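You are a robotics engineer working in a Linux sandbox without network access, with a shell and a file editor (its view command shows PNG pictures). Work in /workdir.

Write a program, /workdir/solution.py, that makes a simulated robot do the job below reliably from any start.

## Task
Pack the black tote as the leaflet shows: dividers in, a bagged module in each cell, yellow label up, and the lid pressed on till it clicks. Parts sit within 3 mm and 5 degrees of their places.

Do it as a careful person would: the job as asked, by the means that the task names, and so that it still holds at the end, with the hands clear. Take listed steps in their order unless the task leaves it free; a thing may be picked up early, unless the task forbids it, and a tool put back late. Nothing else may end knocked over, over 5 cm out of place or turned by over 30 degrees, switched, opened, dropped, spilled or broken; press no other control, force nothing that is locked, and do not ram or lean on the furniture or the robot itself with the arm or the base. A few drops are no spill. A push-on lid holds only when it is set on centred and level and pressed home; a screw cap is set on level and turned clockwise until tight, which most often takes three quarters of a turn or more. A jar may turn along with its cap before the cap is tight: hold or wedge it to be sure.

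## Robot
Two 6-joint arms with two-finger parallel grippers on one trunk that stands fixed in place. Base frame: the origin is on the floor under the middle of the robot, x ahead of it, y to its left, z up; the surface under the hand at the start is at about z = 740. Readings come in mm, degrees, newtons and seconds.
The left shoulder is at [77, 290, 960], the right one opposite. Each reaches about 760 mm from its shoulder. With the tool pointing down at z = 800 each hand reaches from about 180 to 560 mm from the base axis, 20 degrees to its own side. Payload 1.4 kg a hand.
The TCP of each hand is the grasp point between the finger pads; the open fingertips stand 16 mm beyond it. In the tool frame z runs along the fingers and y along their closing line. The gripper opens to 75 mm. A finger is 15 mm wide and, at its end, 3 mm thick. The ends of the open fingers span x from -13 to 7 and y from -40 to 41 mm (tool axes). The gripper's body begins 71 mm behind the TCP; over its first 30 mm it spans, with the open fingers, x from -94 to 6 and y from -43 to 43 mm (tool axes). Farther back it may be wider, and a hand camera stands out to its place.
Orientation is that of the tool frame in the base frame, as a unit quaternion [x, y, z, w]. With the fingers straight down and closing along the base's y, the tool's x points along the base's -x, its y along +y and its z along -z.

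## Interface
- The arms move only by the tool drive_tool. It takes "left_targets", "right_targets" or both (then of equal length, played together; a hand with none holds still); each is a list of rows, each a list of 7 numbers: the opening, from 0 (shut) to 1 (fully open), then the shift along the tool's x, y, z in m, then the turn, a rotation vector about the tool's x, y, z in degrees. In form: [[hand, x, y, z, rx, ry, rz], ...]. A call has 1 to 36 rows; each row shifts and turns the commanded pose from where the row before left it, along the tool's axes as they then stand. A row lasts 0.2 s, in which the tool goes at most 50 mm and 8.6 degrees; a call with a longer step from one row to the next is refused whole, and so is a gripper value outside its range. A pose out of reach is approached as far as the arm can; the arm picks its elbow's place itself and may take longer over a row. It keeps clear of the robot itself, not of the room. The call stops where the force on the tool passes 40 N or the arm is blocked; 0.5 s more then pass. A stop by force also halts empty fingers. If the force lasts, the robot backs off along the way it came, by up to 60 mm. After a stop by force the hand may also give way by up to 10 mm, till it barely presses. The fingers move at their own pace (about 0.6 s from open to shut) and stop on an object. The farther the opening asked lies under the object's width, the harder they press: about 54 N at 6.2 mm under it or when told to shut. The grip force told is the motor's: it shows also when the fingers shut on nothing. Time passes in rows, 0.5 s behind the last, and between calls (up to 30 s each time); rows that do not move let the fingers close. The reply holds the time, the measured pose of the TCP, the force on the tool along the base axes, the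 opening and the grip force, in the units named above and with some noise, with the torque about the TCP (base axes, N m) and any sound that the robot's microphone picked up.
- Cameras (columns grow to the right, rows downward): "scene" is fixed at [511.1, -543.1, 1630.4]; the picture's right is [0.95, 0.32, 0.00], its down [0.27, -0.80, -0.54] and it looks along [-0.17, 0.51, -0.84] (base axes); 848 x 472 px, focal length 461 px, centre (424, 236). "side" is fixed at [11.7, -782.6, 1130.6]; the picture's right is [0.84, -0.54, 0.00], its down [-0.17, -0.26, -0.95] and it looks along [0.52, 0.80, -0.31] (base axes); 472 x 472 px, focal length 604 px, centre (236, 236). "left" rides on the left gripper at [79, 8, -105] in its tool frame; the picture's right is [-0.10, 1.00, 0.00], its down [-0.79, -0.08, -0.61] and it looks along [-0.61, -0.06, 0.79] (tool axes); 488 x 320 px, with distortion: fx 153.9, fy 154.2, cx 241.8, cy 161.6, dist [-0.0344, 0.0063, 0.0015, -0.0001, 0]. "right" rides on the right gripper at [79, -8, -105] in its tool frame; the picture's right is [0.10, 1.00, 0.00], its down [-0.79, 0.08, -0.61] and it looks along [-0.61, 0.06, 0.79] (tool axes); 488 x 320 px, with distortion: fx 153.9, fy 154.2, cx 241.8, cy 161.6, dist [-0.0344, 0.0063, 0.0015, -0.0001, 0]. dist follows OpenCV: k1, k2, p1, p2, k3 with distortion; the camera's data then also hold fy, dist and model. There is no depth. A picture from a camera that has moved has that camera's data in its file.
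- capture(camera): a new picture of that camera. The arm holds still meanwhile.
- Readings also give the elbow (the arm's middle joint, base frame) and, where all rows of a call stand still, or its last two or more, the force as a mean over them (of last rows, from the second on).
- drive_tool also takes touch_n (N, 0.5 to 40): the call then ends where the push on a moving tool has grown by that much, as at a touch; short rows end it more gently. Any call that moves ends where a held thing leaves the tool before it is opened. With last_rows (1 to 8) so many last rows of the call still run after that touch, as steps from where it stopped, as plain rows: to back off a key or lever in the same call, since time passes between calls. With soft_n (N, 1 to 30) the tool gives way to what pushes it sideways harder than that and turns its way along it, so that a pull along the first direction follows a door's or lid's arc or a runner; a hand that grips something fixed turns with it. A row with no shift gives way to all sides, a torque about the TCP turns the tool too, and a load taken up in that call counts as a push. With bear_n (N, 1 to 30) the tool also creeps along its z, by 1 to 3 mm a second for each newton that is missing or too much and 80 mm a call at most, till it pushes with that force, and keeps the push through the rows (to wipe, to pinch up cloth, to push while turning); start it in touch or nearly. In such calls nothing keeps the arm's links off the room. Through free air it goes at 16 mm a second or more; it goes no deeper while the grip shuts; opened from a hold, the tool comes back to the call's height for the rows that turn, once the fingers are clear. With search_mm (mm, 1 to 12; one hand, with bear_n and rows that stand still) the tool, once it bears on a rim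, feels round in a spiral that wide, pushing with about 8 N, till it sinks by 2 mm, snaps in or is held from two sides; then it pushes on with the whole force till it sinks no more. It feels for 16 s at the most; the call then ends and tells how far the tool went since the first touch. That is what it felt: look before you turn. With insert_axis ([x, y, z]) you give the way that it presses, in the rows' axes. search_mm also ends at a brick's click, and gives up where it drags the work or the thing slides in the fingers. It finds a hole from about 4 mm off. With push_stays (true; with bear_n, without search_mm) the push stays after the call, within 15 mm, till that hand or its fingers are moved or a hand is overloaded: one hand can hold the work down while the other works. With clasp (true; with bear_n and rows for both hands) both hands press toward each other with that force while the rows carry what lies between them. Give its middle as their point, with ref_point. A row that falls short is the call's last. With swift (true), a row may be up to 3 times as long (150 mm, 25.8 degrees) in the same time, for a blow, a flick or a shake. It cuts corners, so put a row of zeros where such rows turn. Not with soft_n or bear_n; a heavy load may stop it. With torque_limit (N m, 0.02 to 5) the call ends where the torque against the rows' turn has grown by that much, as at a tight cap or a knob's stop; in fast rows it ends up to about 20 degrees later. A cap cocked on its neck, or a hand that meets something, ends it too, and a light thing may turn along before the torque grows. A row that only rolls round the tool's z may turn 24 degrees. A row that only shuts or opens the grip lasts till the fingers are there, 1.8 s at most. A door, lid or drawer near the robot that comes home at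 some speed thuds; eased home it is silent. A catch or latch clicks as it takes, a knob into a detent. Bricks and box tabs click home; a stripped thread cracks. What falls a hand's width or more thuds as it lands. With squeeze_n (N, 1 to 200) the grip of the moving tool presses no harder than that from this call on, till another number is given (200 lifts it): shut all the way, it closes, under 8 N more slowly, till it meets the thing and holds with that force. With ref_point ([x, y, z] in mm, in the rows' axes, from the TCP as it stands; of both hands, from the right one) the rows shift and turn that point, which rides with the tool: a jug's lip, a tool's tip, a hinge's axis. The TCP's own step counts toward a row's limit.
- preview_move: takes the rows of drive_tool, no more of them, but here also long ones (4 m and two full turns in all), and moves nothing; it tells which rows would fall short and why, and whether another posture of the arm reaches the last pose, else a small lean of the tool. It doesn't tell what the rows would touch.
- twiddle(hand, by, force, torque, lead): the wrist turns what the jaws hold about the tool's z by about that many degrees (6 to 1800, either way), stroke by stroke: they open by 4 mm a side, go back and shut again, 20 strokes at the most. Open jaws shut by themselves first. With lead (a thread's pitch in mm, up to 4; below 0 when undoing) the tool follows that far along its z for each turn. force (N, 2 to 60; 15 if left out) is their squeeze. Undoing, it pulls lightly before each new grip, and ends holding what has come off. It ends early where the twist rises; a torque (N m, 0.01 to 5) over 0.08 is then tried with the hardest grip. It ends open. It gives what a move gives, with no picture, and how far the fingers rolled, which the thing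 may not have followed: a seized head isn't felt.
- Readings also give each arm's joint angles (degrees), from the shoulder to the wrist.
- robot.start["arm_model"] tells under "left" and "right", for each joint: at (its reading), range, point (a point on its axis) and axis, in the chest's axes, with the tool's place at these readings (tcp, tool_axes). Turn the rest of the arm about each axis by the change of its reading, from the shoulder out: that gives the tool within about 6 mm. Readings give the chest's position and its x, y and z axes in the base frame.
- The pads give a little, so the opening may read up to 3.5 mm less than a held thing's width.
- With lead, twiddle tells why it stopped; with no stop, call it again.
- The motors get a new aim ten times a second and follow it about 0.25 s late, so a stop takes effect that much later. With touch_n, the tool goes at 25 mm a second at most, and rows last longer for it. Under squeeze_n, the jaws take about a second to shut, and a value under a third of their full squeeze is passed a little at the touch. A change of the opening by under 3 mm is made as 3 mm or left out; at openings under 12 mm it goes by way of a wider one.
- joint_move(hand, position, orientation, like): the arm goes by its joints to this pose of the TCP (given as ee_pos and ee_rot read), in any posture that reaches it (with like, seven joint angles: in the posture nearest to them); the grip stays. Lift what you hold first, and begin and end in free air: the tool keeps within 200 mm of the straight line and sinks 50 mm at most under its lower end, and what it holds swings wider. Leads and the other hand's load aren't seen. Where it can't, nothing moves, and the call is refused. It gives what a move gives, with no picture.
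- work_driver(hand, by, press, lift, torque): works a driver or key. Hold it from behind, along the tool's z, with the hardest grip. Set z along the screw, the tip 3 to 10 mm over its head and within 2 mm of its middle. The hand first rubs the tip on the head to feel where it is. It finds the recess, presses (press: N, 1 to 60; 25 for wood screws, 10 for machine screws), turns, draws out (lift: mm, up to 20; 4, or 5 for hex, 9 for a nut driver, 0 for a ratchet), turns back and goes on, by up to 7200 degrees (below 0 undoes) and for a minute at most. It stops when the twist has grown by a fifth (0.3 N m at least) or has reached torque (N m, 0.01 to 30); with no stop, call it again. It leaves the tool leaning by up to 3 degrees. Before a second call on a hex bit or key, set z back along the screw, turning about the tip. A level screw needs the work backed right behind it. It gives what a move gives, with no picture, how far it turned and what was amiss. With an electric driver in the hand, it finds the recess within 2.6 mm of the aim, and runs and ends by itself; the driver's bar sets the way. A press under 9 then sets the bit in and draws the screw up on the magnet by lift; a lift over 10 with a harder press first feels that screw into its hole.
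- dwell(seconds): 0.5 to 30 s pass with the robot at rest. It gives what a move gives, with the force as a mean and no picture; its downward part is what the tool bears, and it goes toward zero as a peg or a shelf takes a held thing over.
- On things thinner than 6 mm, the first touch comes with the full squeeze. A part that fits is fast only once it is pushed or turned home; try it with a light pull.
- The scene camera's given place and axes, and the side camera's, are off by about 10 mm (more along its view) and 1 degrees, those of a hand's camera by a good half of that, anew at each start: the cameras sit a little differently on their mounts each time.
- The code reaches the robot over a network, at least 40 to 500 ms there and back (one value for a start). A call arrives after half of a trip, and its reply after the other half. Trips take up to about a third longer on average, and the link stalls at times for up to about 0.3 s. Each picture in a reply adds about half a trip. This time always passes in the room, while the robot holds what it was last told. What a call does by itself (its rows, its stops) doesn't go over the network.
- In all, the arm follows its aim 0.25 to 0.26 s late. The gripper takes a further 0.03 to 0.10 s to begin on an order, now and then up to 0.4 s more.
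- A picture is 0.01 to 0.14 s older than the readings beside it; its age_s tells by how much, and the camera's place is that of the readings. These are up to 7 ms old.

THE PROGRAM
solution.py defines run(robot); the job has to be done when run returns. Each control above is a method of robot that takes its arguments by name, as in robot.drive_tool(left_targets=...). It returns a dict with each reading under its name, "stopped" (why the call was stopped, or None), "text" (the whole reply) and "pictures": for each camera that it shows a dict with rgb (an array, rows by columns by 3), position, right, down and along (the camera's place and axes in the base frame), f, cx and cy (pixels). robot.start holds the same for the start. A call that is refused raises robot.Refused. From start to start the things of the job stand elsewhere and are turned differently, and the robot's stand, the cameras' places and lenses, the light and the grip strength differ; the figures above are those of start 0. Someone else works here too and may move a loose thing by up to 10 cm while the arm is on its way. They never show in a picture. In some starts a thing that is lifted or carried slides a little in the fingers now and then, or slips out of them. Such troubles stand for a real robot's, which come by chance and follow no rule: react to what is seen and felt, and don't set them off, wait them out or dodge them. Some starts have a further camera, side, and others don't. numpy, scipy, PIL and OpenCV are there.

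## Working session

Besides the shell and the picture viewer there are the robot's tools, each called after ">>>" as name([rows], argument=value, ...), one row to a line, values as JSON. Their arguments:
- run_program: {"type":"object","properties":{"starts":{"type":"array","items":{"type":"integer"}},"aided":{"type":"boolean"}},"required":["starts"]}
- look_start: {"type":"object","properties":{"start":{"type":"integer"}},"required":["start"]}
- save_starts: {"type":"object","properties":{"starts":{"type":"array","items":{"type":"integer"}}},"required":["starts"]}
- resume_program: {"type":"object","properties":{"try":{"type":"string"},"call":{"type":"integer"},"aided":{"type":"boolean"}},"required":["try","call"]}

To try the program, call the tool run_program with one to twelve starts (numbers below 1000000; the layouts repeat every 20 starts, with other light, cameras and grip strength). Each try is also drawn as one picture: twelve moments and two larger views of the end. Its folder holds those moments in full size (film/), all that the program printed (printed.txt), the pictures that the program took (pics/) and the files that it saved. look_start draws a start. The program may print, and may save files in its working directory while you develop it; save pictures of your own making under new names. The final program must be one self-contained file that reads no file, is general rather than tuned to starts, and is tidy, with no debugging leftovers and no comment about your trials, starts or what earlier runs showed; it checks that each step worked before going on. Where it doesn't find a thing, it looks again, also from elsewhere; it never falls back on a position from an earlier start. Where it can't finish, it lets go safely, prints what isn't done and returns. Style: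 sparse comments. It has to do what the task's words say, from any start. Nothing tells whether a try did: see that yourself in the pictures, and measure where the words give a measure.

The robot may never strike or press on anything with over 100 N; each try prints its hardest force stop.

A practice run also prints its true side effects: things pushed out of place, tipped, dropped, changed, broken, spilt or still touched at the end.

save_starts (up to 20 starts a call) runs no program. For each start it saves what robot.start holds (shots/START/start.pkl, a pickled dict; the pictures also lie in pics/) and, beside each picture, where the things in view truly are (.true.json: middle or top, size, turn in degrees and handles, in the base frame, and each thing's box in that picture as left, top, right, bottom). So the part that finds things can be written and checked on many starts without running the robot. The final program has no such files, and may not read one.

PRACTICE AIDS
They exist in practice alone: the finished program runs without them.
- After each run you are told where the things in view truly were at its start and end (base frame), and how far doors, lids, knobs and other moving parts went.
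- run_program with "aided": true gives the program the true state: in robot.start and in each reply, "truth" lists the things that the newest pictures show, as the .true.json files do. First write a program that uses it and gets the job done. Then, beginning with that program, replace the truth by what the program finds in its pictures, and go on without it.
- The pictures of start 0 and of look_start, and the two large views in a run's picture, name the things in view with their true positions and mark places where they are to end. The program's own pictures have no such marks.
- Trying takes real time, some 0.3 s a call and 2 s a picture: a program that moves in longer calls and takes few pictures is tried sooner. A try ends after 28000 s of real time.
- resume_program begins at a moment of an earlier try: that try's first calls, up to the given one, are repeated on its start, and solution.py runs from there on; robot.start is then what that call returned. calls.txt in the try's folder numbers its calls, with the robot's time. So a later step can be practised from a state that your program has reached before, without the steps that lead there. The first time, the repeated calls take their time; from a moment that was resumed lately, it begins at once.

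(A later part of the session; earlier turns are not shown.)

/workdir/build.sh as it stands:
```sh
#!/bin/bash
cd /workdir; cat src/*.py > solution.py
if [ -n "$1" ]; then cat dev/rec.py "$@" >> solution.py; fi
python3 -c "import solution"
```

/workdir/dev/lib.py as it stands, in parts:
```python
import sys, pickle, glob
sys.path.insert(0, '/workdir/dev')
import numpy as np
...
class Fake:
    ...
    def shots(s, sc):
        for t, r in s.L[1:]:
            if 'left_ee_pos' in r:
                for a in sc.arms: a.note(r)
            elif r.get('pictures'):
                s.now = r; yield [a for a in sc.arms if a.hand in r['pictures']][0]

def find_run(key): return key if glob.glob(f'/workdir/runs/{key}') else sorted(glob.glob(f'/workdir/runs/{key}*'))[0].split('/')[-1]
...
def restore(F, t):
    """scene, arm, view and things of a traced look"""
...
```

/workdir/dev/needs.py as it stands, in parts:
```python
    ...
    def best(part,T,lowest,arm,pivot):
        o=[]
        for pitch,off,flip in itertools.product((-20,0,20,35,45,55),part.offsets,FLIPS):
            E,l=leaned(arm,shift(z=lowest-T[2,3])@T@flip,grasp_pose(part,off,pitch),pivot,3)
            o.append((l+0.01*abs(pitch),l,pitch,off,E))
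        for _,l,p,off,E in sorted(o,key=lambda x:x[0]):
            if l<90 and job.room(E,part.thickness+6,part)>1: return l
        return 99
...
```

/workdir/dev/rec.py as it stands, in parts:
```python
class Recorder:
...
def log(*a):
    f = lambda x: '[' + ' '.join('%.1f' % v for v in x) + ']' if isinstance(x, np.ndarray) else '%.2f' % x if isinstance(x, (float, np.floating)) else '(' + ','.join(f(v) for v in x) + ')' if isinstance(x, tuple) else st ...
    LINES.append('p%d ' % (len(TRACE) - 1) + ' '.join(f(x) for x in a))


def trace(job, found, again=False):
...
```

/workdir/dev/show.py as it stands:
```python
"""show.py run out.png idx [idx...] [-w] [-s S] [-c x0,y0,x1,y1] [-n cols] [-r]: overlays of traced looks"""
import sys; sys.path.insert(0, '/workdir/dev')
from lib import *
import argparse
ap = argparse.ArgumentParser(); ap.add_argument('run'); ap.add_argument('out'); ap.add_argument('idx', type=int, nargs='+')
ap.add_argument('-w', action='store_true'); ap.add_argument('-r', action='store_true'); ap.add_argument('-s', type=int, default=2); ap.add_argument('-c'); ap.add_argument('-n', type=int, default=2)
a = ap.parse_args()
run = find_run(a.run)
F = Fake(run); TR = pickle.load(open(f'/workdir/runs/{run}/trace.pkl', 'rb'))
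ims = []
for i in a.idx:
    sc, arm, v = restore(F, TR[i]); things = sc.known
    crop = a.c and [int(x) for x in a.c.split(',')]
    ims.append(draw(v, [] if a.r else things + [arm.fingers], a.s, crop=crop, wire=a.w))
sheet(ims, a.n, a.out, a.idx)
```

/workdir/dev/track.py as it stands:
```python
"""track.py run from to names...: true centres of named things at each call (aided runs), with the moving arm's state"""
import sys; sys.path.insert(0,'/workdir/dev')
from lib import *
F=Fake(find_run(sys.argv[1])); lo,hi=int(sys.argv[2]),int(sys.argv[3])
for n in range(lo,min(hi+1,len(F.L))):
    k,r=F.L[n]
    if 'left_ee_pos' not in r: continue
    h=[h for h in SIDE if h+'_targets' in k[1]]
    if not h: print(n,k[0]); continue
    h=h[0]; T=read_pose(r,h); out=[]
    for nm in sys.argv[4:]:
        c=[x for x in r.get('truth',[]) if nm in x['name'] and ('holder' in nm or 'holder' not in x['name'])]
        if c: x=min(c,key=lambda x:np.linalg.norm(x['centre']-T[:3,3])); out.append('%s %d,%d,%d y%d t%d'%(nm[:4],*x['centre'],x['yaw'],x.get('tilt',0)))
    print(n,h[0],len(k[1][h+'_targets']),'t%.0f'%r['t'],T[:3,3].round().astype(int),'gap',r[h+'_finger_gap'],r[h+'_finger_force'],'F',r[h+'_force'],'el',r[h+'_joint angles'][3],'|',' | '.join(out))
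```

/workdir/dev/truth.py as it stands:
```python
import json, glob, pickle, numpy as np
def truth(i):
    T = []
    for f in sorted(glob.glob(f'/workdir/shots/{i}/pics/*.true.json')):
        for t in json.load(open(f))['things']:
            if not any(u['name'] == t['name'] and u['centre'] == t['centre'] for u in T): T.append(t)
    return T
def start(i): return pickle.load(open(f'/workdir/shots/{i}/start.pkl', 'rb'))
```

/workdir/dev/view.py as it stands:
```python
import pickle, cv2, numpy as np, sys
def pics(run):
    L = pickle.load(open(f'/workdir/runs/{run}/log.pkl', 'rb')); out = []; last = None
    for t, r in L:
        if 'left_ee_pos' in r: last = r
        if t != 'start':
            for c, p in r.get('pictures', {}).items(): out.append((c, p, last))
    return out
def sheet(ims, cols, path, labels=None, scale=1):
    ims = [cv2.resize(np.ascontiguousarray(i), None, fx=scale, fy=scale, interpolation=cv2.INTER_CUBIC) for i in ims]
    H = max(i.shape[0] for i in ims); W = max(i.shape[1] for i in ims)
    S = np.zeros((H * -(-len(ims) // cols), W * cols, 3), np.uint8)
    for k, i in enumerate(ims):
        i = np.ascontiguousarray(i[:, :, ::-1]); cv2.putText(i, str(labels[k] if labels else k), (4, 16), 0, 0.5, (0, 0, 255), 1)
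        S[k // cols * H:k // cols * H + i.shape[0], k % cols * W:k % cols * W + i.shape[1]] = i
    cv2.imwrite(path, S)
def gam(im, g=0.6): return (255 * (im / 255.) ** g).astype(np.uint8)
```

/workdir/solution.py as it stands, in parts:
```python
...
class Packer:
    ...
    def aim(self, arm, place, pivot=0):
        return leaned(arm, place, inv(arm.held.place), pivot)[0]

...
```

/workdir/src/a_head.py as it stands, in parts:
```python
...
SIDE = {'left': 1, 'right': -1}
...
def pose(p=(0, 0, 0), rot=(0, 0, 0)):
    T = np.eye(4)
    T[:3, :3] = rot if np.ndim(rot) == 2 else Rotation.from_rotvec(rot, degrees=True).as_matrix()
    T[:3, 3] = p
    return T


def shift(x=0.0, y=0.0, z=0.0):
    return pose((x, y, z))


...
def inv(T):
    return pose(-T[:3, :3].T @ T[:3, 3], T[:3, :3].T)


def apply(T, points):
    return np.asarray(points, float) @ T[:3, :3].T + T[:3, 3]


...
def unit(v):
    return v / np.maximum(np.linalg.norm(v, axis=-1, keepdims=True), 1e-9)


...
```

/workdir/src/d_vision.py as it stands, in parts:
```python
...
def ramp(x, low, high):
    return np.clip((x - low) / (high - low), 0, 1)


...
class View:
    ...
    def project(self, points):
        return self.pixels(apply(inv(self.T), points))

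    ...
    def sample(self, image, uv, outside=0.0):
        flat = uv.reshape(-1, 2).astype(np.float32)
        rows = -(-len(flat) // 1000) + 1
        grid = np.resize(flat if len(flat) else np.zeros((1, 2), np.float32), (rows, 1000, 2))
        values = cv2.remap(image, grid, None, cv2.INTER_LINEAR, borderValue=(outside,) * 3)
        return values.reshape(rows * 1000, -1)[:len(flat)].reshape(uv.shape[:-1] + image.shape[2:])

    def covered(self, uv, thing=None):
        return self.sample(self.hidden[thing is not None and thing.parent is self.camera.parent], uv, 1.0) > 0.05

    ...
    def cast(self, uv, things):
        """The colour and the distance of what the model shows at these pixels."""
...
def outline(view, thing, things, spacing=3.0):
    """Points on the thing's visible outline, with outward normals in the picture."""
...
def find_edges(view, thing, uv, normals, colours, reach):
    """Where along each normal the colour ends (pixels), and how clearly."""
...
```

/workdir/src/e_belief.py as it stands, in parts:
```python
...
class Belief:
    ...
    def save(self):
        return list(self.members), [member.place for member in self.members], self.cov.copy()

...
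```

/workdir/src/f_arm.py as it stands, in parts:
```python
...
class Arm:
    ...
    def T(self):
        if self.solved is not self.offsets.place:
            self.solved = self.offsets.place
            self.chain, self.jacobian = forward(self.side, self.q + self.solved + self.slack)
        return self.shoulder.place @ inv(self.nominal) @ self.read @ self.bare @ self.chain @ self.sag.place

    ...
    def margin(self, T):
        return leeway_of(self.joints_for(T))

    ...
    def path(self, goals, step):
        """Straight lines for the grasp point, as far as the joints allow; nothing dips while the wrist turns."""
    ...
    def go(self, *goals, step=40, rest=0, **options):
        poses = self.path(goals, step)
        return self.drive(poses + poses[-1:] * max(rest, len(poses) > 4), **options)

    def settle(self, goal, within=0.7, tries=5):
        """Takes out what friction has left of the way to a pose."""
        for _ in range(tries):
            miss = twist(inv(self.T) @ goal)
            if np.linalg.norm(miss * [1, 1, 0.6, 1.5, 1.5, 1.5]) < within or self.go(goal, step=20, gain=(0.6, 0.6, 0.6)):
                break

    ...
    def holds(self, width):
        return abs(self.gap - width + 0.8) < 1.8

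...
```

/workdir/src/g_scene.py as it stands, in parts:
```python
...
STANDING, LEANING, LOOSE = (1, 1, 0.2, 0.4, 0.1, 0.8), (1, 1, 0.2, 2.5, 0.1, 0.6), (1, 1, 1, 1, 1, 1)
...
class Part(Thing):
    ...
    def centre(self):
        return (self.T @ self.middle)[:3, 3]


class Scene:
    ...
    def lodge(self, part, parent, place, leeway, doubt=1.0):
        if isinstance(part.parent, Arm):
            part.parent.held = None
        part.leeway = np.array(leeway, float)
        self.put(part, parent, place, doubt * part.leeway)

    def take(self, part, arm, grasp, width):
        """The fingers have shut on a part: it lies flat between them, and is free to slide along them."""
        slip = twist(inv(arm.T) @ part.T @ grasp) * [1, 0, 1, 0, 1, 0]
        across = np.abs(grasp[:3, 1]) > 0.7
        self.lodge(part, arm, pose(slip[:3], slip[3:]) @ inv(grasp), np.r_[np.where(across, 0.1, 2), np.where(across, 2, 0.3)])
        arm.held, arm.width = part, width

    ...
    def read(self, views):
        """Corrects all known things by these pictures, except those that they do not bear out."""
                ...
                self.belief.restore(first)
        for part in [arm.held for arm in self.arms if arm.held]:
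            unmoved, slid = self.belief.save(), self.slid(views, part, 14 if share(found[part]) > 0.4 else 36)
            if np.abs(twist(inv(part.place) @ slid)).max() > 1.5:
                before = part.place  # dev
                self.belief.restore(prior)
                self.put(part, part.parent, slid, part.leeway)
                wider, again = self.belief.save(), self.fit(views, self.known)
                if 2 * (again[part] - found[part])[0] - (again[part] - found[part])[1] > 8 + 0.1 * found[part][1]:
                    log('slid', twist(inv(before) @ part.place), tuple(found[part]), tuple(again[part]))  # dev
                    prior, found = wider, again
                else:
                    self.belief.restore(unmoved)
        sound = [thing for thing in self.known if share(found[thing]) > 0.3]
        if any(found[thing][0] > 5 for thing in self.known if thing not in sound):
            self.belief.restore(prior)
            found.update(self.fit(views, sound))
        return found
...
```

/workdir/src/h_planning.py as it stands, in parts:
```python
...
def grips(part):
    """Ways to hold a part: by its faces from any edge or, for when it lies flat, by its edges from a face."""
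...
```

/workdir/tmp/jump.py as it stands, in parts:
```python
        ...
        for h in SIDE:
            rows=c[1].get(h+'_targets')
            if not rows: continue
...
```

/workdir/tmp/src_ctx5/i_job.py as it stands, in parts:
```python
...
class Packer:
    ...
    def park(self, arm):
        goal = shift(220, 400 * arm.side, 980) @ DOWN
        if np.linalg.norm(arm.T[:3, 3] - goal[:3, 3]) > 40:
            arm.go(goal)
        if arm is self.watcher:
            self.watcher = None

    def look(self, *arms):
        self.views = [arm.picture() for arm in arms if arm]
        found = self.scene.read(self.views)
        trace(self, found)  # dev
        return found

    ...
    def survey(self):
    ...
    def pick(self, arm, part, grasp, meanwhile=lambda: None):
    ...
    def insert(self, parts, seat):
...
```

```bash
cd /workdir && cat > tmp/jump2.py <<'E'
import sys; sys.path.insert(0,'/workdir/dev')
from lib import *
R=collections.defaultdict(list)
for key in sys.argv[1:]:
    F=Fake(find_run(key)); last=F.start; op={h:1 for h in SIDE}; since={h:0 for h in SIDE}
    for n,(c,r) in enumerate(F.L[1:],1):
        if 'left_ee_pos' not in r: continue
        for h in SIDE:
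            rows=c[1].get(h+'_targets'); d=np.linalg.norm(np.subtract(r[h+'_ee_pos'],last[h+'_ee_pos']))
            if rows and np.abs(np.array(rows)[:,1:]).max()>1e-7: since[h]=r['t']
            else:
                kind='grip %s'%('open' if rows[-1][0]>op[h] else 'shut' if rows[-1][0]<op[h] else 'same') if rows else c[0] if c[0]=='dwell' else 'other moves'
                a=last['t']-since[h]; R[kind,0 if a<0.1 else 1 if a<3 else 3 if a<10 else 10].append((d,r['t']-last['t']))
            if rows: op[h]=rows[-1][0]
        last=r
for k in sorted(R):
    a=np.array(R[k]); print(k,len(a),'dt %.1f'%np.median(a[:,1]),np.percentile(a[:,0],[25,50,75,90,100]))
E
python3 tmp/jump2.py 018_start26 018_start28 018_start29
```

```text
('dwell', 0) 386 dt 1.1 [0.1  0.1  0.32 1.02 9.92]
('dwell', 1) 101 dt 1.2 [0.1  0.14 0.24 0.36 2.03]
('dwell', 3) 95 dt 1.1 [0.   0.1  0.1  0.14 1.03]
('dwell', 10) 336 dt 1.2 [0.   0.   0.1  0.1  0.42]
('grip open', 0) 15 dt 1.2 [0.73 1.08 1.49 1.98 3.38]
('grip open', 1) 24 dt 4.8 [0.6  0.97 2.13 2.91 3.8 ]
('grip shut', 0) 39 dt 1.7 [0.64 1.35 1.89 3.87 7.65]
('other moves', 0) 44 dt 1.4 [0.1  0.14 0.19 1.   1.21]
('other moves', 1) 105 dt 2.2 [0.1  0.1  0.14 0.24 2.06]
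('other moves', 3) 223 dt 1.2 [0.   0.1  0.1  0.14 1.29]
('other moves', 10) 1126 dt 1.2 [0.   0.   0.1  0.14 0.86]
```

```bash
cd /workdir && python3 - <<'E'
p='src/g_scene.py'; s=open(p).read()
s=s.replace("""                if 2 * (again[part] - found[part])[0] - (again[part] - found[part])[1] > 8 + 0.1 * found[part][1]:
""","""                met, shown = again[part] - found[part]
                if min(met, 2 * met - shown) > 7 + 0.07 * found[part][1]:
""")
open(p,'w').write(s)
E
cat > dev/m_drop.py <<'E'


def run(robot):
    import pickle
    robot = Recorder(robot); job = Packer(robot); job.survey()
    sc = job.scene; arm = sc.arms[1]; rng = np.random.default_rng(1)
    part = min(sc.modules, key=lambda m: np.linalg.norm(m.centre[:2] - (430, -230)))
    grip = min((g for g in grips(part) if g.pose[2, 3] > 50 and abs(g.pose[0, 3]) < 1 and g.width == 21 and 0.3 < abs(g.pose[0, 2]) < 0.4), key=lambda g: -arm.margin(part.T @ g.pose))
    job.park(arm.other); home = part.T
    job.pick(arm, part, grip, lambda: None)
    def true(reply=None):
        x = min((x for x in (reply or arm.reply)['truth'] if 'module' in x['name']), key=lambda x: np.linalg.norm((x['centre'] - home[:3, 3])[:2]))
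        return np.r_[x['centre'], x.get('tilt', 0), x['yaw']]
    rows = []
    try:
        for n in range(144):
            variant, h = n % 4, (28, 28, 18)[n // 4 % 3]
            arm.go(job.aim(arm, shift(*rng.normal(0, 1.5, 2), h + 6) @ home), step=20)
            goal = job.aim(arm, shift(z=h) @ home)
            for _ in range(3):
                arm.go(goal, rest=2, gain=(0.6, 0.6, 0.2))
            pre = arm.read[:3, 3]
            if variant == 1: arm.grip(0, squeeze_n=4)
            if variant == 3: arm.grip(0)
            before, p0, held = true(), arm.read[:3, 3], part.T
            arm.grip(35 if variant == 2 else 25)
            after, p1 = true(), arm.read[:3, 3]
            ax = home[:3, :3]
            rows.append(np.r_[variant, before[2] - after[2], before[3], (after - before)[:3] @ ax, (p0 - pre) @ ax, (p1 - p0) @ ax, after[3]])
            log('DROP', rows[-1])
            if after[3] > 3 or after[2] > 777: print('fell', rows[-1]); break
            place = shift(*(after - before)[:2]) @ shift(*(held - home)[:2, 3]) @ home
            sc.lodge(part, sc.bag_holder, inv(sc.bag_holder.T) @ place, STANDING)
            arm.opening = 36 / 75
            if n % 12 == 11: job.look(arm); home = shift(*((home - part.T)[:3, 3] @ part.T[:3, 0]) * part.T[:3, 0]) @ part.T
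            arm.go(part.T @ grip.pose, step=15); arm.settle(part.T @ grip.pose, 1.3, 2)
            arm.grip(0, squeeze_n=40); sc.take(part, arm, grip.pose, 21)
            if not arm.holds(21): print('missed'); break
            arm.go(shift(z=15) @ arm.T)
    except Exception as e:
        import traceback; print(traceback.format_exc()[-600:])
    np.save('drops.npy', np.array(rows)); robot.save()
E
./build.sh dev/m_drop.py
```

```text
(no output)
```

>>> run_program(starts=[0], aided=true)

```text
start 0: the program ran to its end; ended at 265 s after 212 calls; force stops 0; side effects: none; picture: runs/019_start0/film.png
truly, at the start (base frame, mm): short divider middle [426.0, 283.0, 772.0], turned -126.0 degrees; long divider middle [458.0, 261.0, 772.0], turned -126.0 degrees; long divider middle [487.0, 240.0, 772.0], turned -126.0 degrees; long divider middle [516.0, 219.0, 772.0], turned -126.0 degrees; bagged module middle [334.0, -283.0, 774.0], turned -73.0 degrees; bagged module middle [386.0, -267.0, 774.0], turned -73.0 degrees; bagged module middle [437.0, -252.0, 774.0], turned -73.0 degrees; bagged module middle [489.0, -236.0, 774.0], turned -73.0 degrees; bagged module middle [365.0, -383.0, 774.0], turned -73.0 degrees; bagged module middle [416.0, -367.0, 774.0], turned -73.0 degrees; bagged module middle [468.0, -351.0, 774.0], turned -73.0 degrees; bagged module middle [519.0, -335.0, 774.0], turned -73.0 degrees; blue lid middle [301.0, -58.0, 758.0], turned -95.0 degrees; divider holder middle [471.0, 251.0, 751.0], turned -126.0 degrees; black tote middle [480.0, -20.0, 777.0], turned -90.0 degrees; bag holder middle [427.0, -309.0, 747.0], turned -73.0 degrees
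truly, at the end (base frame, mm): short divider middle [426.0, 283.0, 772.0], turned -126.0 degrees; long divider middle [458.0, 261.0, 772.0], turned -126.0 degrees; long divider middle [487.0, 240.0, 772.0], turned -126.0 degrees; long divider middle [516.0, 219.0, 772.0], turned -126.0 degrees; bagged module middle [334.0, -283.0, 774.0], turned -73.0 degrees; bagged module middle [383.0, -268.0, 775.0], turned -73.0 degrees; bagged module middle [423.0, -259.0, 766.0], turned -73.0 degrees; bagged module middle [489.0, -236.0, 774.0], turned -73.0 degrees; bagged module middle [364.0, -383.0, 774.0], turned -73.0 degrees; bagged module middle [416.0, -367.0, 774.0], turned -73.0 degrees; bagged module middle [468.0, -351.0, 774.0], turned -73.0 degrees; bagged module middle [519.0, -335.0, 774.0], turned -73.0 degrees; blue lid middle [301.0, -58.0, 758.0], turned -95.0 degrees; bag holder middle [427.0, -309.0, 747.0], turned -73.0 degrees; black tote middle [480.0, -20.0, 777.0], turned -90.0 degrees; tote leaflet middle [738.0, -110.0, 873.0], turned -95.0 degrees
fell [  0.          38.           0.           0.94245904  17.37428159
 -38.0295426    0.           0.           0.          -0.55924601
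   0.58038803  -0.20098168  82.        ]
```

```bash
cd /workdir && python3 -c "
import numpy as np; np.set_printoptions(precision=1,suppress=True,linewidth=200)
print(np.load('runs/019_start0/drops.npy'))"; python3 dev/track.py 019_start0 20 212 module | cut -c1-130 | awk 'NR<30 || NR>140'
```

```text
[[  0.   29.    0.   -0.3  -1.  -29.    0.    0.    0.   -0.1  -0.1  -0.    0. ]
 [  1.   26.    1.   -0.6  -1.9 -26.    0.    0.1   0.    0.    0.   -0.1   0. ]
 [  2.   26.    0.   -1.5  -1.6 -26.    0.    0.    0.   -0.2   0.4   0.    0. ]
 [  3.   29.    0.    0.    0.  -29.    0.1  -0.   -0.   -0.3  -0.6  -0.1   0. ]
 [  0.   26.    0.    0.    0.  -26.    0.    0.    0.    0.2   0.5   0.7   0. ]
 [  1.   28.    1.   -0.3  -1.  -28.   -0.1   0.1   0.   -0.1  -0.1  -0.    0. ]
 [  2.   28.    0.   -0.3  -1.  -28.    0.    0.    0.    0.1   0.1  -0.4   0. ]
 [  3.   26.    0.   -1.5  -1.6 -26.    0.    0.    0.    0.3   0.1  -0.4   0. ]
 [  0.   19.    0.    0.    0.  -19.    0.    0.    0.    0.6   0.2  -0.5   0. ]
 [  1.   18.    0.    0.    0.  -18.    0.2  -0.1   0.2   0.    0.    0.    0. ]
 [  2.   19.    1.    0.    0.  -19.    0.    0.    0.    0.6   0.4  -0.2   0. ]
 [  3.   16.    2.   -0.3  -1.  -16.   -0.1   0.    0.    0.1  -0.1   0.1   0. ]
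 [  0.   30.    1.    0.3   0.9 -30.    0.    0.    0.    0.1   0.5  -0.4   1. ]
 [  1.   28.    1.   -0.1   3.1 -28.   -0.1   0.   -0.    0.2   0.2  -0.    0. ]
 [  2.   27.    0.    0.3   0.9 -27.    0.    0.    0.    0.2   0.9  -0.3   0. ]
 [  3.   26.    0.   -0.3  -1.  -26.    0.    0.    0.   -0.4   0.1   0.1   0. ]
 [  0.   38.    0.    0.9  17.4 -38.    0.    0.    0.   -0.6   0.6  -0.2  82. ]]
20 dwell
22 r 3 t29 [ 260  -60 1012] gap 14.8 0.1 F [0.4, 0.9, 0.5] el 84.9 | modu 334,-283,774 y-73 t0
23 r 10 t32 [ 370 -284 1012] gap 14.8 0.0 F [-1.6, -0.8, -0.1] el 86.4 | modu 386,-267,774 y-73 t0
24 dwell
26 r 8 t41 [ 228 -405  982] gap 14.8 0.1 F [0.9, 0.1, 0.4] el 113.0 | modu 365,-383,774 y-73 t0
27 l 3 t42 [218 401 979] gap 74.9 0.0 F [0.5, -0.4, 0.0] el 113.6 | modu 437,-252,774 y-73 t0
28 l 9 t45 [ 369  264 1016] gap 14.8 0.1 F [-0.7, 0.5, -0.6] el 87.6 | modu 489,-236,774 y-73 t0
29 dwell
31 l 9 t54 [224 405 979] gap 14.8 0.0 F [0.1, 0.0, 0.0] el 114.9 | modu 437,-252,774 y-73 t0
32 r 13 t58 [ 437 -258  853] gap 41.7 0.2 F [-1.5, 0.4, 1.2] el 92.5 | modu 437,-252,774 y-73 t0
33 dwell
35 r 2 t61 [ 438 -254  829] gap 41.7 0.0 F [-4.8, 1.2, 0.9] el 93.7 | modu 437,-252,774 y-73 t0
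36 dwell
38 r 4 t64 [ 437 -252  803] gap 41.7 0.0 F [0.1, 0.1, 0.6] el 95.1 | modu 437,-252,774 y-73 t0
39 r 1 t65 [ 437 -252  803] gap 41.7 0.0 F [-0.3, -0.8, 1.0] el 95.1 | modu 437,-252,774 y-73 t0
40 r 1 t66 [ 437 -251  801] gap 41.7 0.1 F [-1.6, 0.9, 0.8] el 95.1 | modu 437,-252,774 y-73 t0
41 r 2 t68 [ 437 -251  802] gap 20.3 32.4 F [-0.2, -0.7, 0.9] el 95.2 | modu 437,-252,774 y-73 t0
42 r 7 t70 [ 436 -250  879] gap 20.3 32.0 F [-0.5, -0.3, -0.8] el 88.5 | modu 436,-251,851 y-73 t0
43 r 3 t72 [ 438 -251  838] gap 20.3 32.0 F [0.2, 0.3, 0.8] el 92.7 | modu 439,-252,810 y-73 t0
44 r 3 t73 [ 437 -251  832] gap 20.3 32.8 F [0.6, 0.1, 0.4] el 93.6 | modu 437,-251,804 y-73 t0
45 r 3 t74 [ 437 -252  831] gap 20.3 32.6 F [0.3, -0.1, 0.6] el 93.8 | modu 437,-252,803 y-73 t0
46 r 3 t75 [ 437 -252  831] gap 20.3 32.0 F [0.4, -0.3, 1.0] el 93.8 | modu 437,-252,803 y-73 t0
47 r 2 t76 [ 437 -253  831] gap 25.4 0.0 F [-0.3, -0.1, -0.4] el 93.8 | modu 438,-252,774 y-73 t0
48 r 2 t77 [ 439 -253  803] gap 36.3 0.0 F [-0.3, 0.1, 1.3] el 94.9 | modu 438,-252,774 y-73 t0
49 r 1 t78 [ 439 -252  802] gap 36.3 0.1 F [0.2, -0.4, 0.3] el 94.9 | modu 438,-252,774 y-73 t0
50 r 2 t80 [ 438 -252  801] gap 20.3 32.1 F [-1.2, 1.2, -0.1] el 95.2 | modu 438,-252,774 y-73 t1
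51 r 1 t81 [ 437 -251  809] gap 20.3 32.4 F [2.5, 0.1, -1.5] el 94.6 | modu 437,-252,781 y-73 t1
52 r 2 t82 [ 435 -253  830] gap 20.3 31.9 F [1.0, 0.7, -1.6] el 93.1 | modu 434,-252,802 y-73 t2
53 r 3 t83 [ 438 -253  827] gap 20.3 32.0 F [1.6, -0.2, -0.3] el 93.5 | modu 437,-252,800 y-73 t1
166 r 2 t211 [ 440 -253  802] gap 20.7 32.7 F [-0.1, 0.4, 0.9] el 94.4 | modu 440,-254,774 y-73 t2
167 r 1 t212 [ 438 -252  810] gap 20.7 32.0 F [-0.8, -1.2, -1.9] el 93.9 | modu 437,-253,781 y-73 t2
168 r 2 t213 [ 435 -254  832] gap 20.7 32.4 F [0.2, -0.2, -1.0] el 93.4 | modu 434,-254,803 y-73 t2
169 r 3 t214 [ 441 -254  833] gap 20.7 31.8 F [-1.9, 0.2, -0.1] el 92.3 | modu 440,-255,805 y-73 t1
170 r 3 t216 [ 441 -254  833] gap 20.7 32.5 F [-0.2, 0.0, 0.3] el 92.3 | modu 440,-255,805 y-73 t1
171 r 3 t217 [ 440 -254  832] gap 20.7 32.7 F [-0.9, -1.1, 0.6] el 92.3 | modu 440,-255,804 y-73 t1
172 r 2 t218 [ 440 -254  831] gap 24.6 0.1 F [-1.6, -0.2, 0.4] el 92.3 | modu 439,-255,774 y-73 t1
173 r 2 t219 [ 441 -253  804] gap 36.7 0.1 F [1.0, -0.6, 0.7] el 94.1 | modu 439,-255,774 y-73 t0
174 r 1 t220 [ 440 -254  802] gap 36.7 0.0 F [-0.2, 0.7, 0.1] el 94.1 | modu 439,-255,774 y-73 t0
175 r 2 t222 [ 440 -253  802] gap 20.7 31.9 F [1.3, 0.0, 0.4] el 94.4 | modu 439,-255,774 y-73 t2
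176 r 1 t223 [ 436 -253  811] gap 20.3 32.2 F [0.3, 0.2, -1.8] el 94.2 | modu 436,-255,783 y-73 t2
177 r 1 t224 [ 436 -253  831] gap 20.3 31.8 F [-0.6, 0.4, -2.3] el 93.2 | modu 435,-255,803 y-73 t2
178 r 3 t225 [ 438 -252  831] gap 20.3 31.7 F [-1.6, -1.0, 0.0] el 92.8 | modu 438,-255,804 y-73 t2
179 r 3 t226 [ 438 -252  831] gap 20.3 31.5 F [-0.8, -0.4, -0.8] el 92.8 | modu 438,-255,804 y-73 t2
180 r 3 t227 [ 440 -252  830] gap 20.3 31.5 F [0.4, -0.7, -0.4] el 93.1 | modu 440,-255,802 y-73 t1
181 r 2 t228 [ 440 -252  830] gap 20.7 8.5 F [0.5, -0.6, -0.2] el 93.1 | modu 440,-255,802 y-73 t1
182 r 2 t230 [ 440 -252  830] gap 24.6 0.1 F [1.1, -0.6, -0.3] el 93.1 | modu 437,-256,774 y-73 t0
183 r 2 t231 [ 440 -253  804] gap 35.9 0.1 F [3.1, 0.2, -1.3] el 94.8 | modu 437,-256,774 y-73 t0
184 r 1 t232 [ 439 -254  803] gap 35.9 0.0 F [0.0, -0.2, 0.0] el 94.8 | modu 437,-256,774 y-73 t0
185 r 1 t232 [ 437 -254  801] gap 35.9 0.0 F [-0.9, -0.6, 0.8] el 94.9 | modu 437,-256,774 y-73 t0
186 r 2 t235 [ 437 -254  801] gap 20.3 32.1 F [1.1, -0.1, 1.1] el 95.0 | modu 438,-256,774 y-73 t1
187 r 1 t236 [ 435 -254  811] gap 20.3 32.3 F [-4.0, 1.2, 0.3] el 94.5 | modu 435,-256,784 y-73 t1
188 r 2 t237 [ 437 -253  831] gap 20.3 32.0 F [1.1, 0.6, -1.0] el 92.1 | modu 438,-256,803 y-73 t1
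189 r 3 t238 [ 439 -253  828] gap 20.3 32.6 F [0.7, -0.6, -0.7] el 92.9 | modu 439,-256,800 y-73 t0
190 r 3 t239 [ 439 -252  828] gap 20.3 32.0 F [1.6, -0.4, -1.0] el 92.9 | modu 440,-256,801 y-73 t0
191 r 3 t240 [ 439 -252  828] gap 20.3 32.2 F [0.6, 0.1, -0.6] el 92.9 | modu 440,-256,801 y-73 t0
192 r 2 t242 [ 438 -252  828] gap 35.5 0.2 F [1.8, -1.1, -1.4] el 93.3 | modu 439,-256,774 y-73 t0
193 r 2 t243 [ 440 -252  805] gap 35.5 0.0 F [-1.8, 1.1, 0.5] el 94.9 | modu 439,-256,774 y-73 t0
194 r 1 t244 [ 439 -252  803] gap 35.5 0.0 F [-2.9, 0.2, 0.5] el 95.1 | modu 439,-256,774 y-73 t0
195 r 1 t244 [ 438 -252  802] gap 35.5 0.1 F [2.8, -0.9, -0.8] el 94.9 | modu 439,-256,774 y-73 t0
196 r 2 t246 [ 438 -252  801] gap 20.3 32.5 F [1.1, -0.1, -0.5] el 94.8 | modu 439,-256,774 y-73 t1
197 r 1 t247 [ 436 -253  811] gap 20.3 31.9 F [-0.5, -0.2, -2.5] el 93.9 | modu 437,-256,783 y-73 t0
198 r 2 t248 [ 441 -254  831] gap 20.3 31.7 F [-0.5, -0.4, -1.1] el 91.8 | modu 442,-257,803 y-73 t0
199 r 3 t249 [ 438 -253  828] gap 20.3 32.8 F [1.6, -0.1, -0.5] el 92.9 | modu 439,-256,800 y-73 t0
200 r 3 t251 [ 438 -253  828] gap 20.3 32.0 F [1.7, -0.5, -0.5] el 92.9 | modu 439,-256,800 y-73 t0
201 r 3 t252 [ 438 -253  828] gap 20.3 32.2 F [0.9, -0.4, -0.6] el 92.9 | modu 439,-256,800 y-73 t0
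202 r 2 t253 [ 438 -253  828] gap 20.3 32.9 F [0.4, -0.1, -0.9] el 92.9 | modu 439,-256,800 y-73 t0
203 r 2 t254 [ 438 -253  828] gap 25.4 0.0 F [-0.1, 0.2, -0.8] el 92.9 | modu 440,-256,774 y-73 t0
204 r 2 t255 [ 443 -253  806] gap 36.3 0.1 F [2.9, -0.4, -0.6] el 94.1 | modu 440,-256,774 y-73 t0
205 r 1 t256 [ 439 -253  802] gap 36.3 0.0 F [0.7, 0.2, 0.4] el 95.2 | modu 440,-256,774 y-73 t0
206 r 2 t258 [ 439 -253  803] gap 20.3 32.4 F [-0.2, 0.8, -0.4] el 95.0 | modu 440,-256,774 y-73 t0
207 r 1 t259 [ 438 -253  815] gap 20.3 32.2 F [-1.7, 0.4, -0.9] el 93.9 | modu 438,-256,786 y-73 t1
208 r 2 t260 [ 437 -251  835] gap 20.3 31.7 F [-1.0, 0.3, -2.5] el 92.8 | modu 438,-255,805 y-73 t1
209 r 3 t261 [ 441 -252  833] gap 20.3 32.1 F [1.2, -0.1, 0.5] el 93.1 | modu 441,-255,804 y-73 t0
210 r 3 t262 [ 440 -252  832] gap 20.3 32.2 F [-0.6, 0.6, -0.8] el 93.1 | modu 440,-255,804 y-73 t0
211 r 3 t264 [ 440 -252  832] gap 20.3 32.0 F [0.1, -1.0, -0.4] el 93.1 | modu 440,-255,804 y-73 t0
212 r 2 t265 [ 439 -253  832] gap 25.4 0.1 F [1.3, 0.0, 0.6] el 93.2 | modu 423,-259,766 y-73 t82
```

```bash
cd /workdir && python3 dev/show.py 018_start28 tmp/a.png 68 69 82 83 -s 4 -n 2 -c 90,30,330,220
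```

```text
(no output)
```

View /workdir/tmp/a.png

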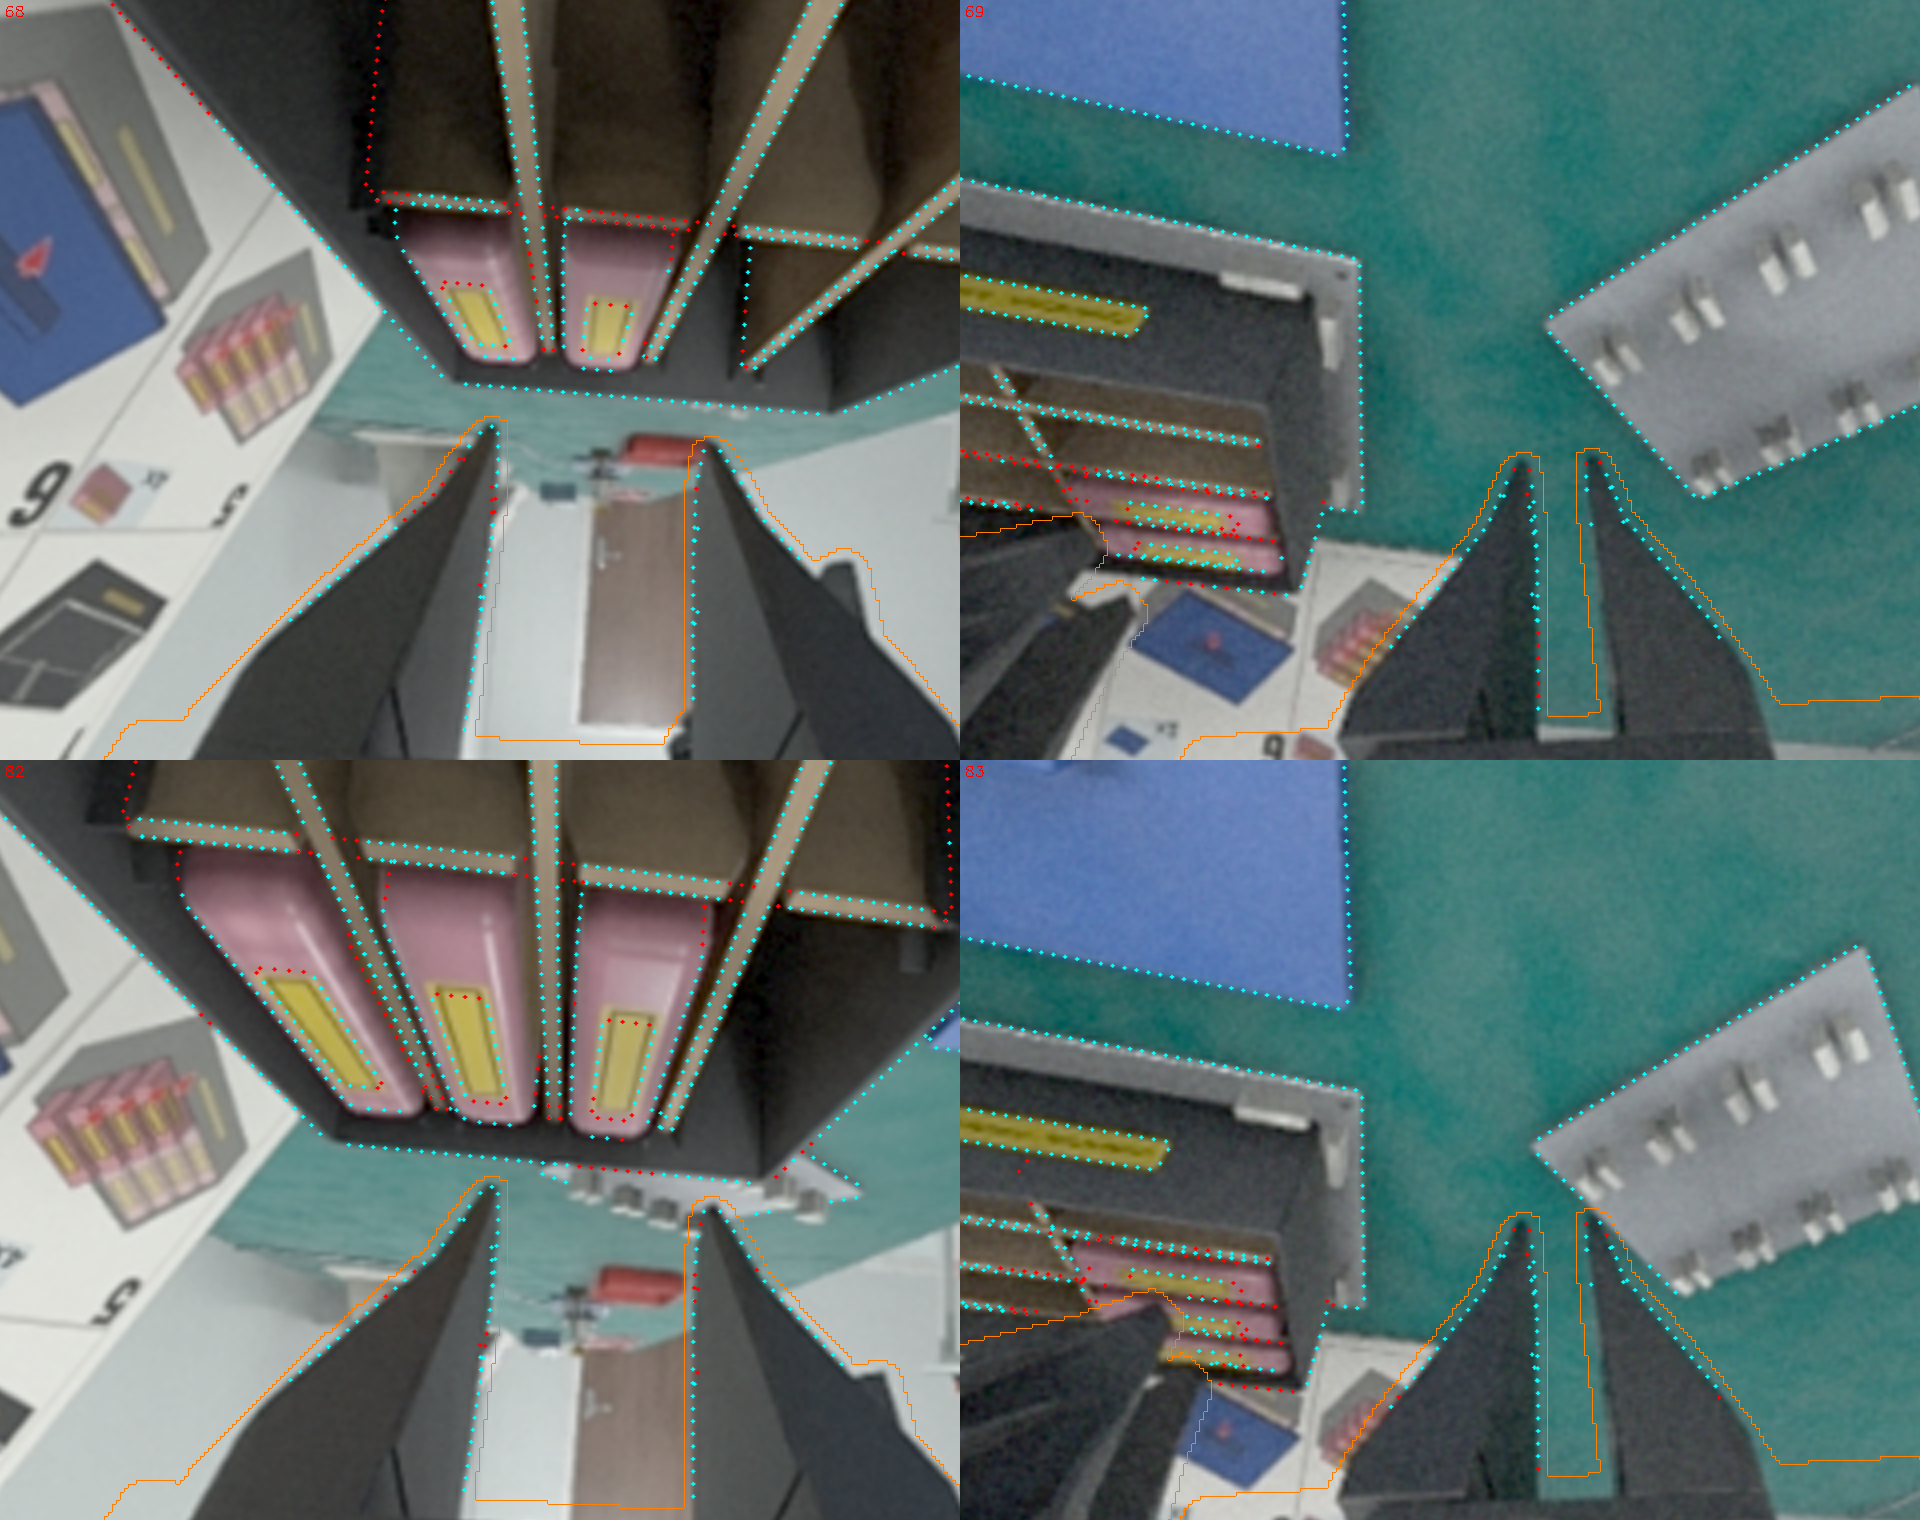

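```bash
cd /workdir && cat > tmp/lab.py <<'E'
import sys; sys.path.insert(0,'/workdir/dev')
from lib import *
ims=[]; cols=collections.defaultdict(list)
g=np.stack(np.meshgrid(np.arange(-42,42,.2),np.arange(-13,13,.2),[58.],indexing='xy'),-1)[:,:,0]
for key in sys.argv[1:]:
    run=find_run(key); F=Fake(run); TR=pickle.load(open(f'/workdir/runs/{run}/trace.pkl','rb')); best=[]
    for i,t in list(enumerate(TR))[40::2]:
        sc,arm,v=restore(F,t); sm=(cv2.GaussianBlur(v.rgb,(0,0),0.6)+4)*arm.gains
        def col(th,p):
            uv=v.project(apply(th.T,[p])); P=apply(th.T,p); d=np.linalg.norm(P-v.T[:3,3])
            if v.covered(uv,th)[0] or v.cast(uv,sc.known)[1][0]<d-1.5 or d>300: return None
            c=v.sample(sm,uv)[0]; return np.log(c[0]/c[1]),np.log(c[2]/c[1]),c.mean(),unit(v.T[:3,3]-P)@th.T[:3,2]
        for m in sc.modules:
            if m not in sc.known: continue
            for nm,p in (('label',[0,0,58.05]),('bag',[30,0,58]),('side',[0,10.55,45]),('side',[0,-10.55,45]),('bagside',[0,10.55,20]),('bagside',[0,-10.55,20])):
                c=col(m,p)
                if c: cols[nm].append(c)
            e=apply(inv(m.T),v.T[:3,3])-[0,0,58]
            if col(m,[-22,0,58]) and col(m,[22,0,58]) and not arm.held: best.append((-e[2]/np.linalg.norm(e)**2,i,v.sample(v.rgb,v.project(apply(m.T,g)))))
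        for k in sc.longs:
            for nm,p in (('cardtop',[40,0,52.05]),('card',[40,1.5,45]),('card',[40,-1.5,45])):
                c=col(k,p) if k in sc.known else None
                if c: cols[nm].append(c)
    for s,i,im in sorted(best,key=cheapest)[:4]:
        im=gam(im.clip(0,255),0.8).copy()
        for x in (-25,-20,0,20,25): cv2.line(im,(int((x+42)*5),0),(int((x+42)*5),12),(0,255,255))
        for y in (-5,0,5): cv2.line(im,(0,int((y+13)*5)),(12,int((y+13)*5)),(0,255,255))
        ims.append(im)
sheet(ims,4,'tmp/a.png')
for k,a in cols.items():
    a=np.array(a); print(k,len(a),'red',np.percentile(a[:,0],[2,10,50,90,98]),'blue',np.percentile(a[:,1],[2,10,50,90,98]),'light',np.percentile(a[:,2],[2,50,98]))
a=np.array(cols['label'])
for lo,hi in ((0,.15),(.15,.25),(.25,.35),(.35,.5),(.5,1)):
    m=(a[:,3]>lo)&(a[:,3]<hi); print(lo,m.sum(),np.percentile(a[m,0],[10,50,90]),np.percentile(a[m,1],[10,50,90]))
E
python3 tmp/lab.py 018_start28 018_start26 018_start29 016_start41
```

```text
cardtop 335 red [0.09 0.16 0.19 0.22 0.28] blue [-0.3  -0.28 -0.24 -0.18 -0.07] light [ 43.24  89.34 128.97]
card 263 red [-0.    0.18  0.24  0.4   0.48] blue [-0.55 -0.47 -0.27 -0.11 -0.01] light [20.64 42.23 81.23]
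label 843 red [0.08 0.14 0.17 0.19 0.24] blue [-1.66 -1.46 -1.13 -0.44 -0.18] light [ 57.49 134.51 194.8 ]
bag 843 red [0.15 0.26 0.42 0.5  0.53] blue [-0.18 -0.03  0.12  0.15  0.17] light [ 49.61 130.09 197.92]
side 313 red [0.17 0.22 0.31 0.4  0.45] blue [-1.83 -1.38 -0.42 -0.06  0.07] light [22.15 50.05 92.12]
bagside 164 red [0.17 0.26 0.41 0.57 0.75] blue [-0.31 -0.24  0.1   0.17  0.2 ] light [ 29.72  54.25 108.28]
0 67 [0.13 0.16 0.2 ] [-0.58 -0.29 -0.06]
0.15 45 [0.13 0.16 0.18] [-0.96 -0.64 -0.33]
0.25 98 [0.13 0.16 0.19] [-1.15 -0.89 -0.37]
0.35 127 [0.16 0.18 0.19] [-1.35 -1.14 -0.8 ]
0.5 506 [0.15 0.18 0.2 ] [-1.55 -1.24 -0.9 ]
```

View /workdir/tmp/a.png

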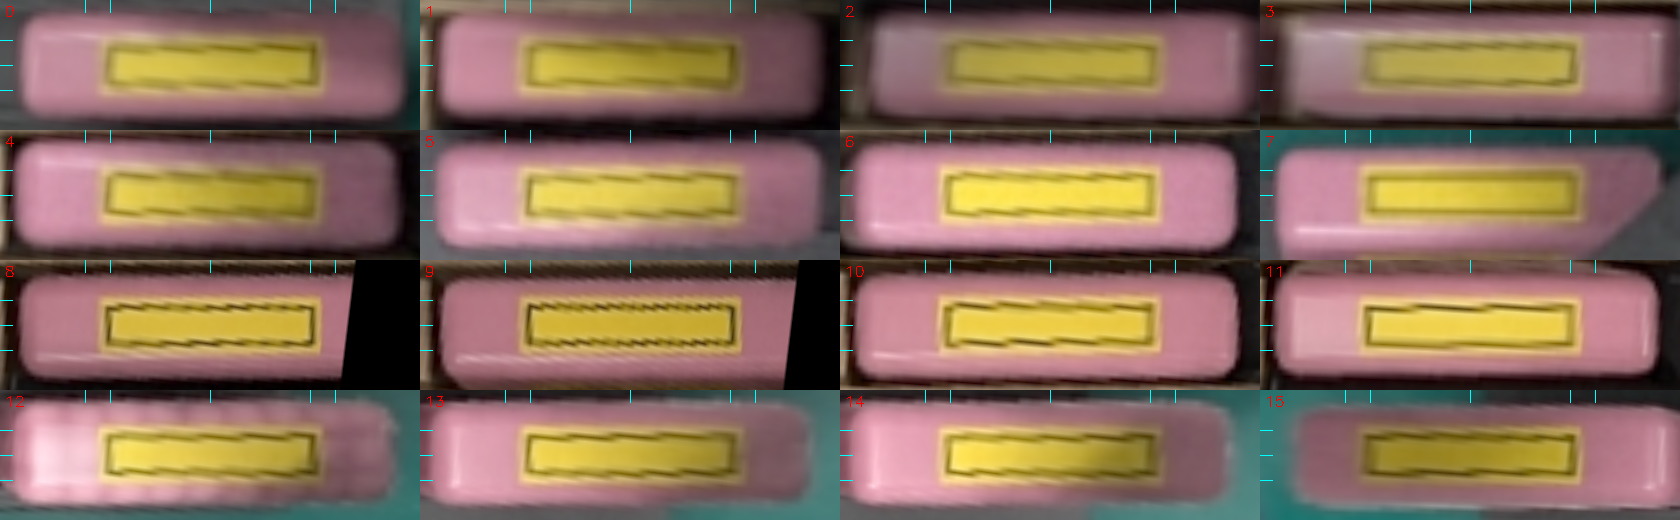

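```bash
cd /workdir && cat > tmp/lab2.py <<'E'
import sys; sys.path.insert(0,'/workdir/dev')
from lib import *
def variants(v,arm):
    sm=(cv2.GaussianBlur(v.rgb,(0,0),0.6)+4)*arm.gains; r,g,b=np.moveaxis(sm,2,0); red,blue=np.log(r/g),np.log(b/g)
    y=v.maps['label']; warm=ramp(red,-0.1,0.05)
    return [y, warm*ramp(-blue,-0.05,0.5), warm*ramp(-blue,0,0.8)**0.5, np.maximum(y,0.6*warm*ramp(-blue,0,0.3)*ramp(-red,-0.35,-0.22)), warm*(0.6*ramp(-blue,-0.05,0.3)+0.4*ramp(-blue,0.3,0.9))]
tot=collections.defaultdict(list)
for key in sys.argv[1:]:
    run=find_run(key); F=Fake(run); TR=pickle.load(open(f'/workdir/runs/{run}/trace.pkl','rb'))
    for i,t in list(enumerate(TR))[45::3]:
        sc,arm,v=restore(F,t); things=sc.known+[arm.fingers]; V=variants(v,arm)
        for th in sc.modules:
            if th not in things or np.linalg.norm(th.centre-v.T[:3,3])>350: continue
            P,N,C=outline(v,th,things); m=C=='label'; P,N,C=P[m],N[m],C[m]
            if not len(P): continue
            U=v.project(apply(th.T,P)); res=[]
            for mp in V:
                v.maps['label']=mp; o,w=find_edges(v,th,U,N,C,3); res+=[(w>0.3)&(abs(o)<1.3),np.where(w>0.3,o,np.nan)]
            kind='own' if th.parent is arm else 'watched' if isinstance(th.parent,Arm) else 'standing'
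            for p,row in zip(P,np.array(res).T): tot[kind,'top' if p[2]>57 else 'side','end' if abs(p[0])>21.7 else 'long'].append(row)
for k,a in sorted(tot.items()):
    a=np.array(a); print(k,len(a),'found',a[:,::2].mean(0),'mean off',np.nanmedian(a[:,1::2],0))
E
python3 tmp/lab2.py 018_start28 018_start26 018_start29 016_start41 016_start168
```

```text
('own', 'top', 'end') 223 found [0.58 1.   1.   1.   1.  ] mean off [-0.08  0.03  0.04  0.03  0.04]
('own', 'top', 'long') 704 found [0.68 0.98 0.97 0.98 0.98] mean off [-0.    0.56  0.57  0.2   0.45]
('standing', 'side', 'end') 440 found [0.59 0.87 0.88 0.66 0.87] mean off [0.04 0.18 0.18 0.04 0.17]
('standing', 'side', 'long') 3356 found [0.42 0.88 0.88 0.67 0.88] mean off [-0.31 -0.03 -0.01 -0.3  -0.04]
('standing', 'top', 'end') 1939 found [0.82 0.89 0.9  0.88 0.89] mean off [0.01 0.07 0.07 0.05 0.07]
('standing', 'top', 'long') 10021 found [0.88 0.89 0.89 0.9  0.89] mean off [0.05 0.18 0.17 0.1  0.15]
('watched', 'side', 'end') 168 found [0.92 0.98 0.98 0.95 0.98] mean off [-0.04  0.04  0.04 -0.03  0.03]
('watched', 'side', 'long') 360 found [0.97 0.99 0.99 0.99 0.99] mean off [-0.02  0.03  0.02 -0.01  0.02]
('watched', 'top', 'end') 17 found [0.35 0.82 0.82 0.65 0.82] mean off [-0.03  0.19  0.21  0.13  0.19]
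('watched', 'top', 'long') 134 found [0.43 0.81 0.81 0.76 0.8 ] mean off [0.44 0.51 0.51 0.48 0.51]
```

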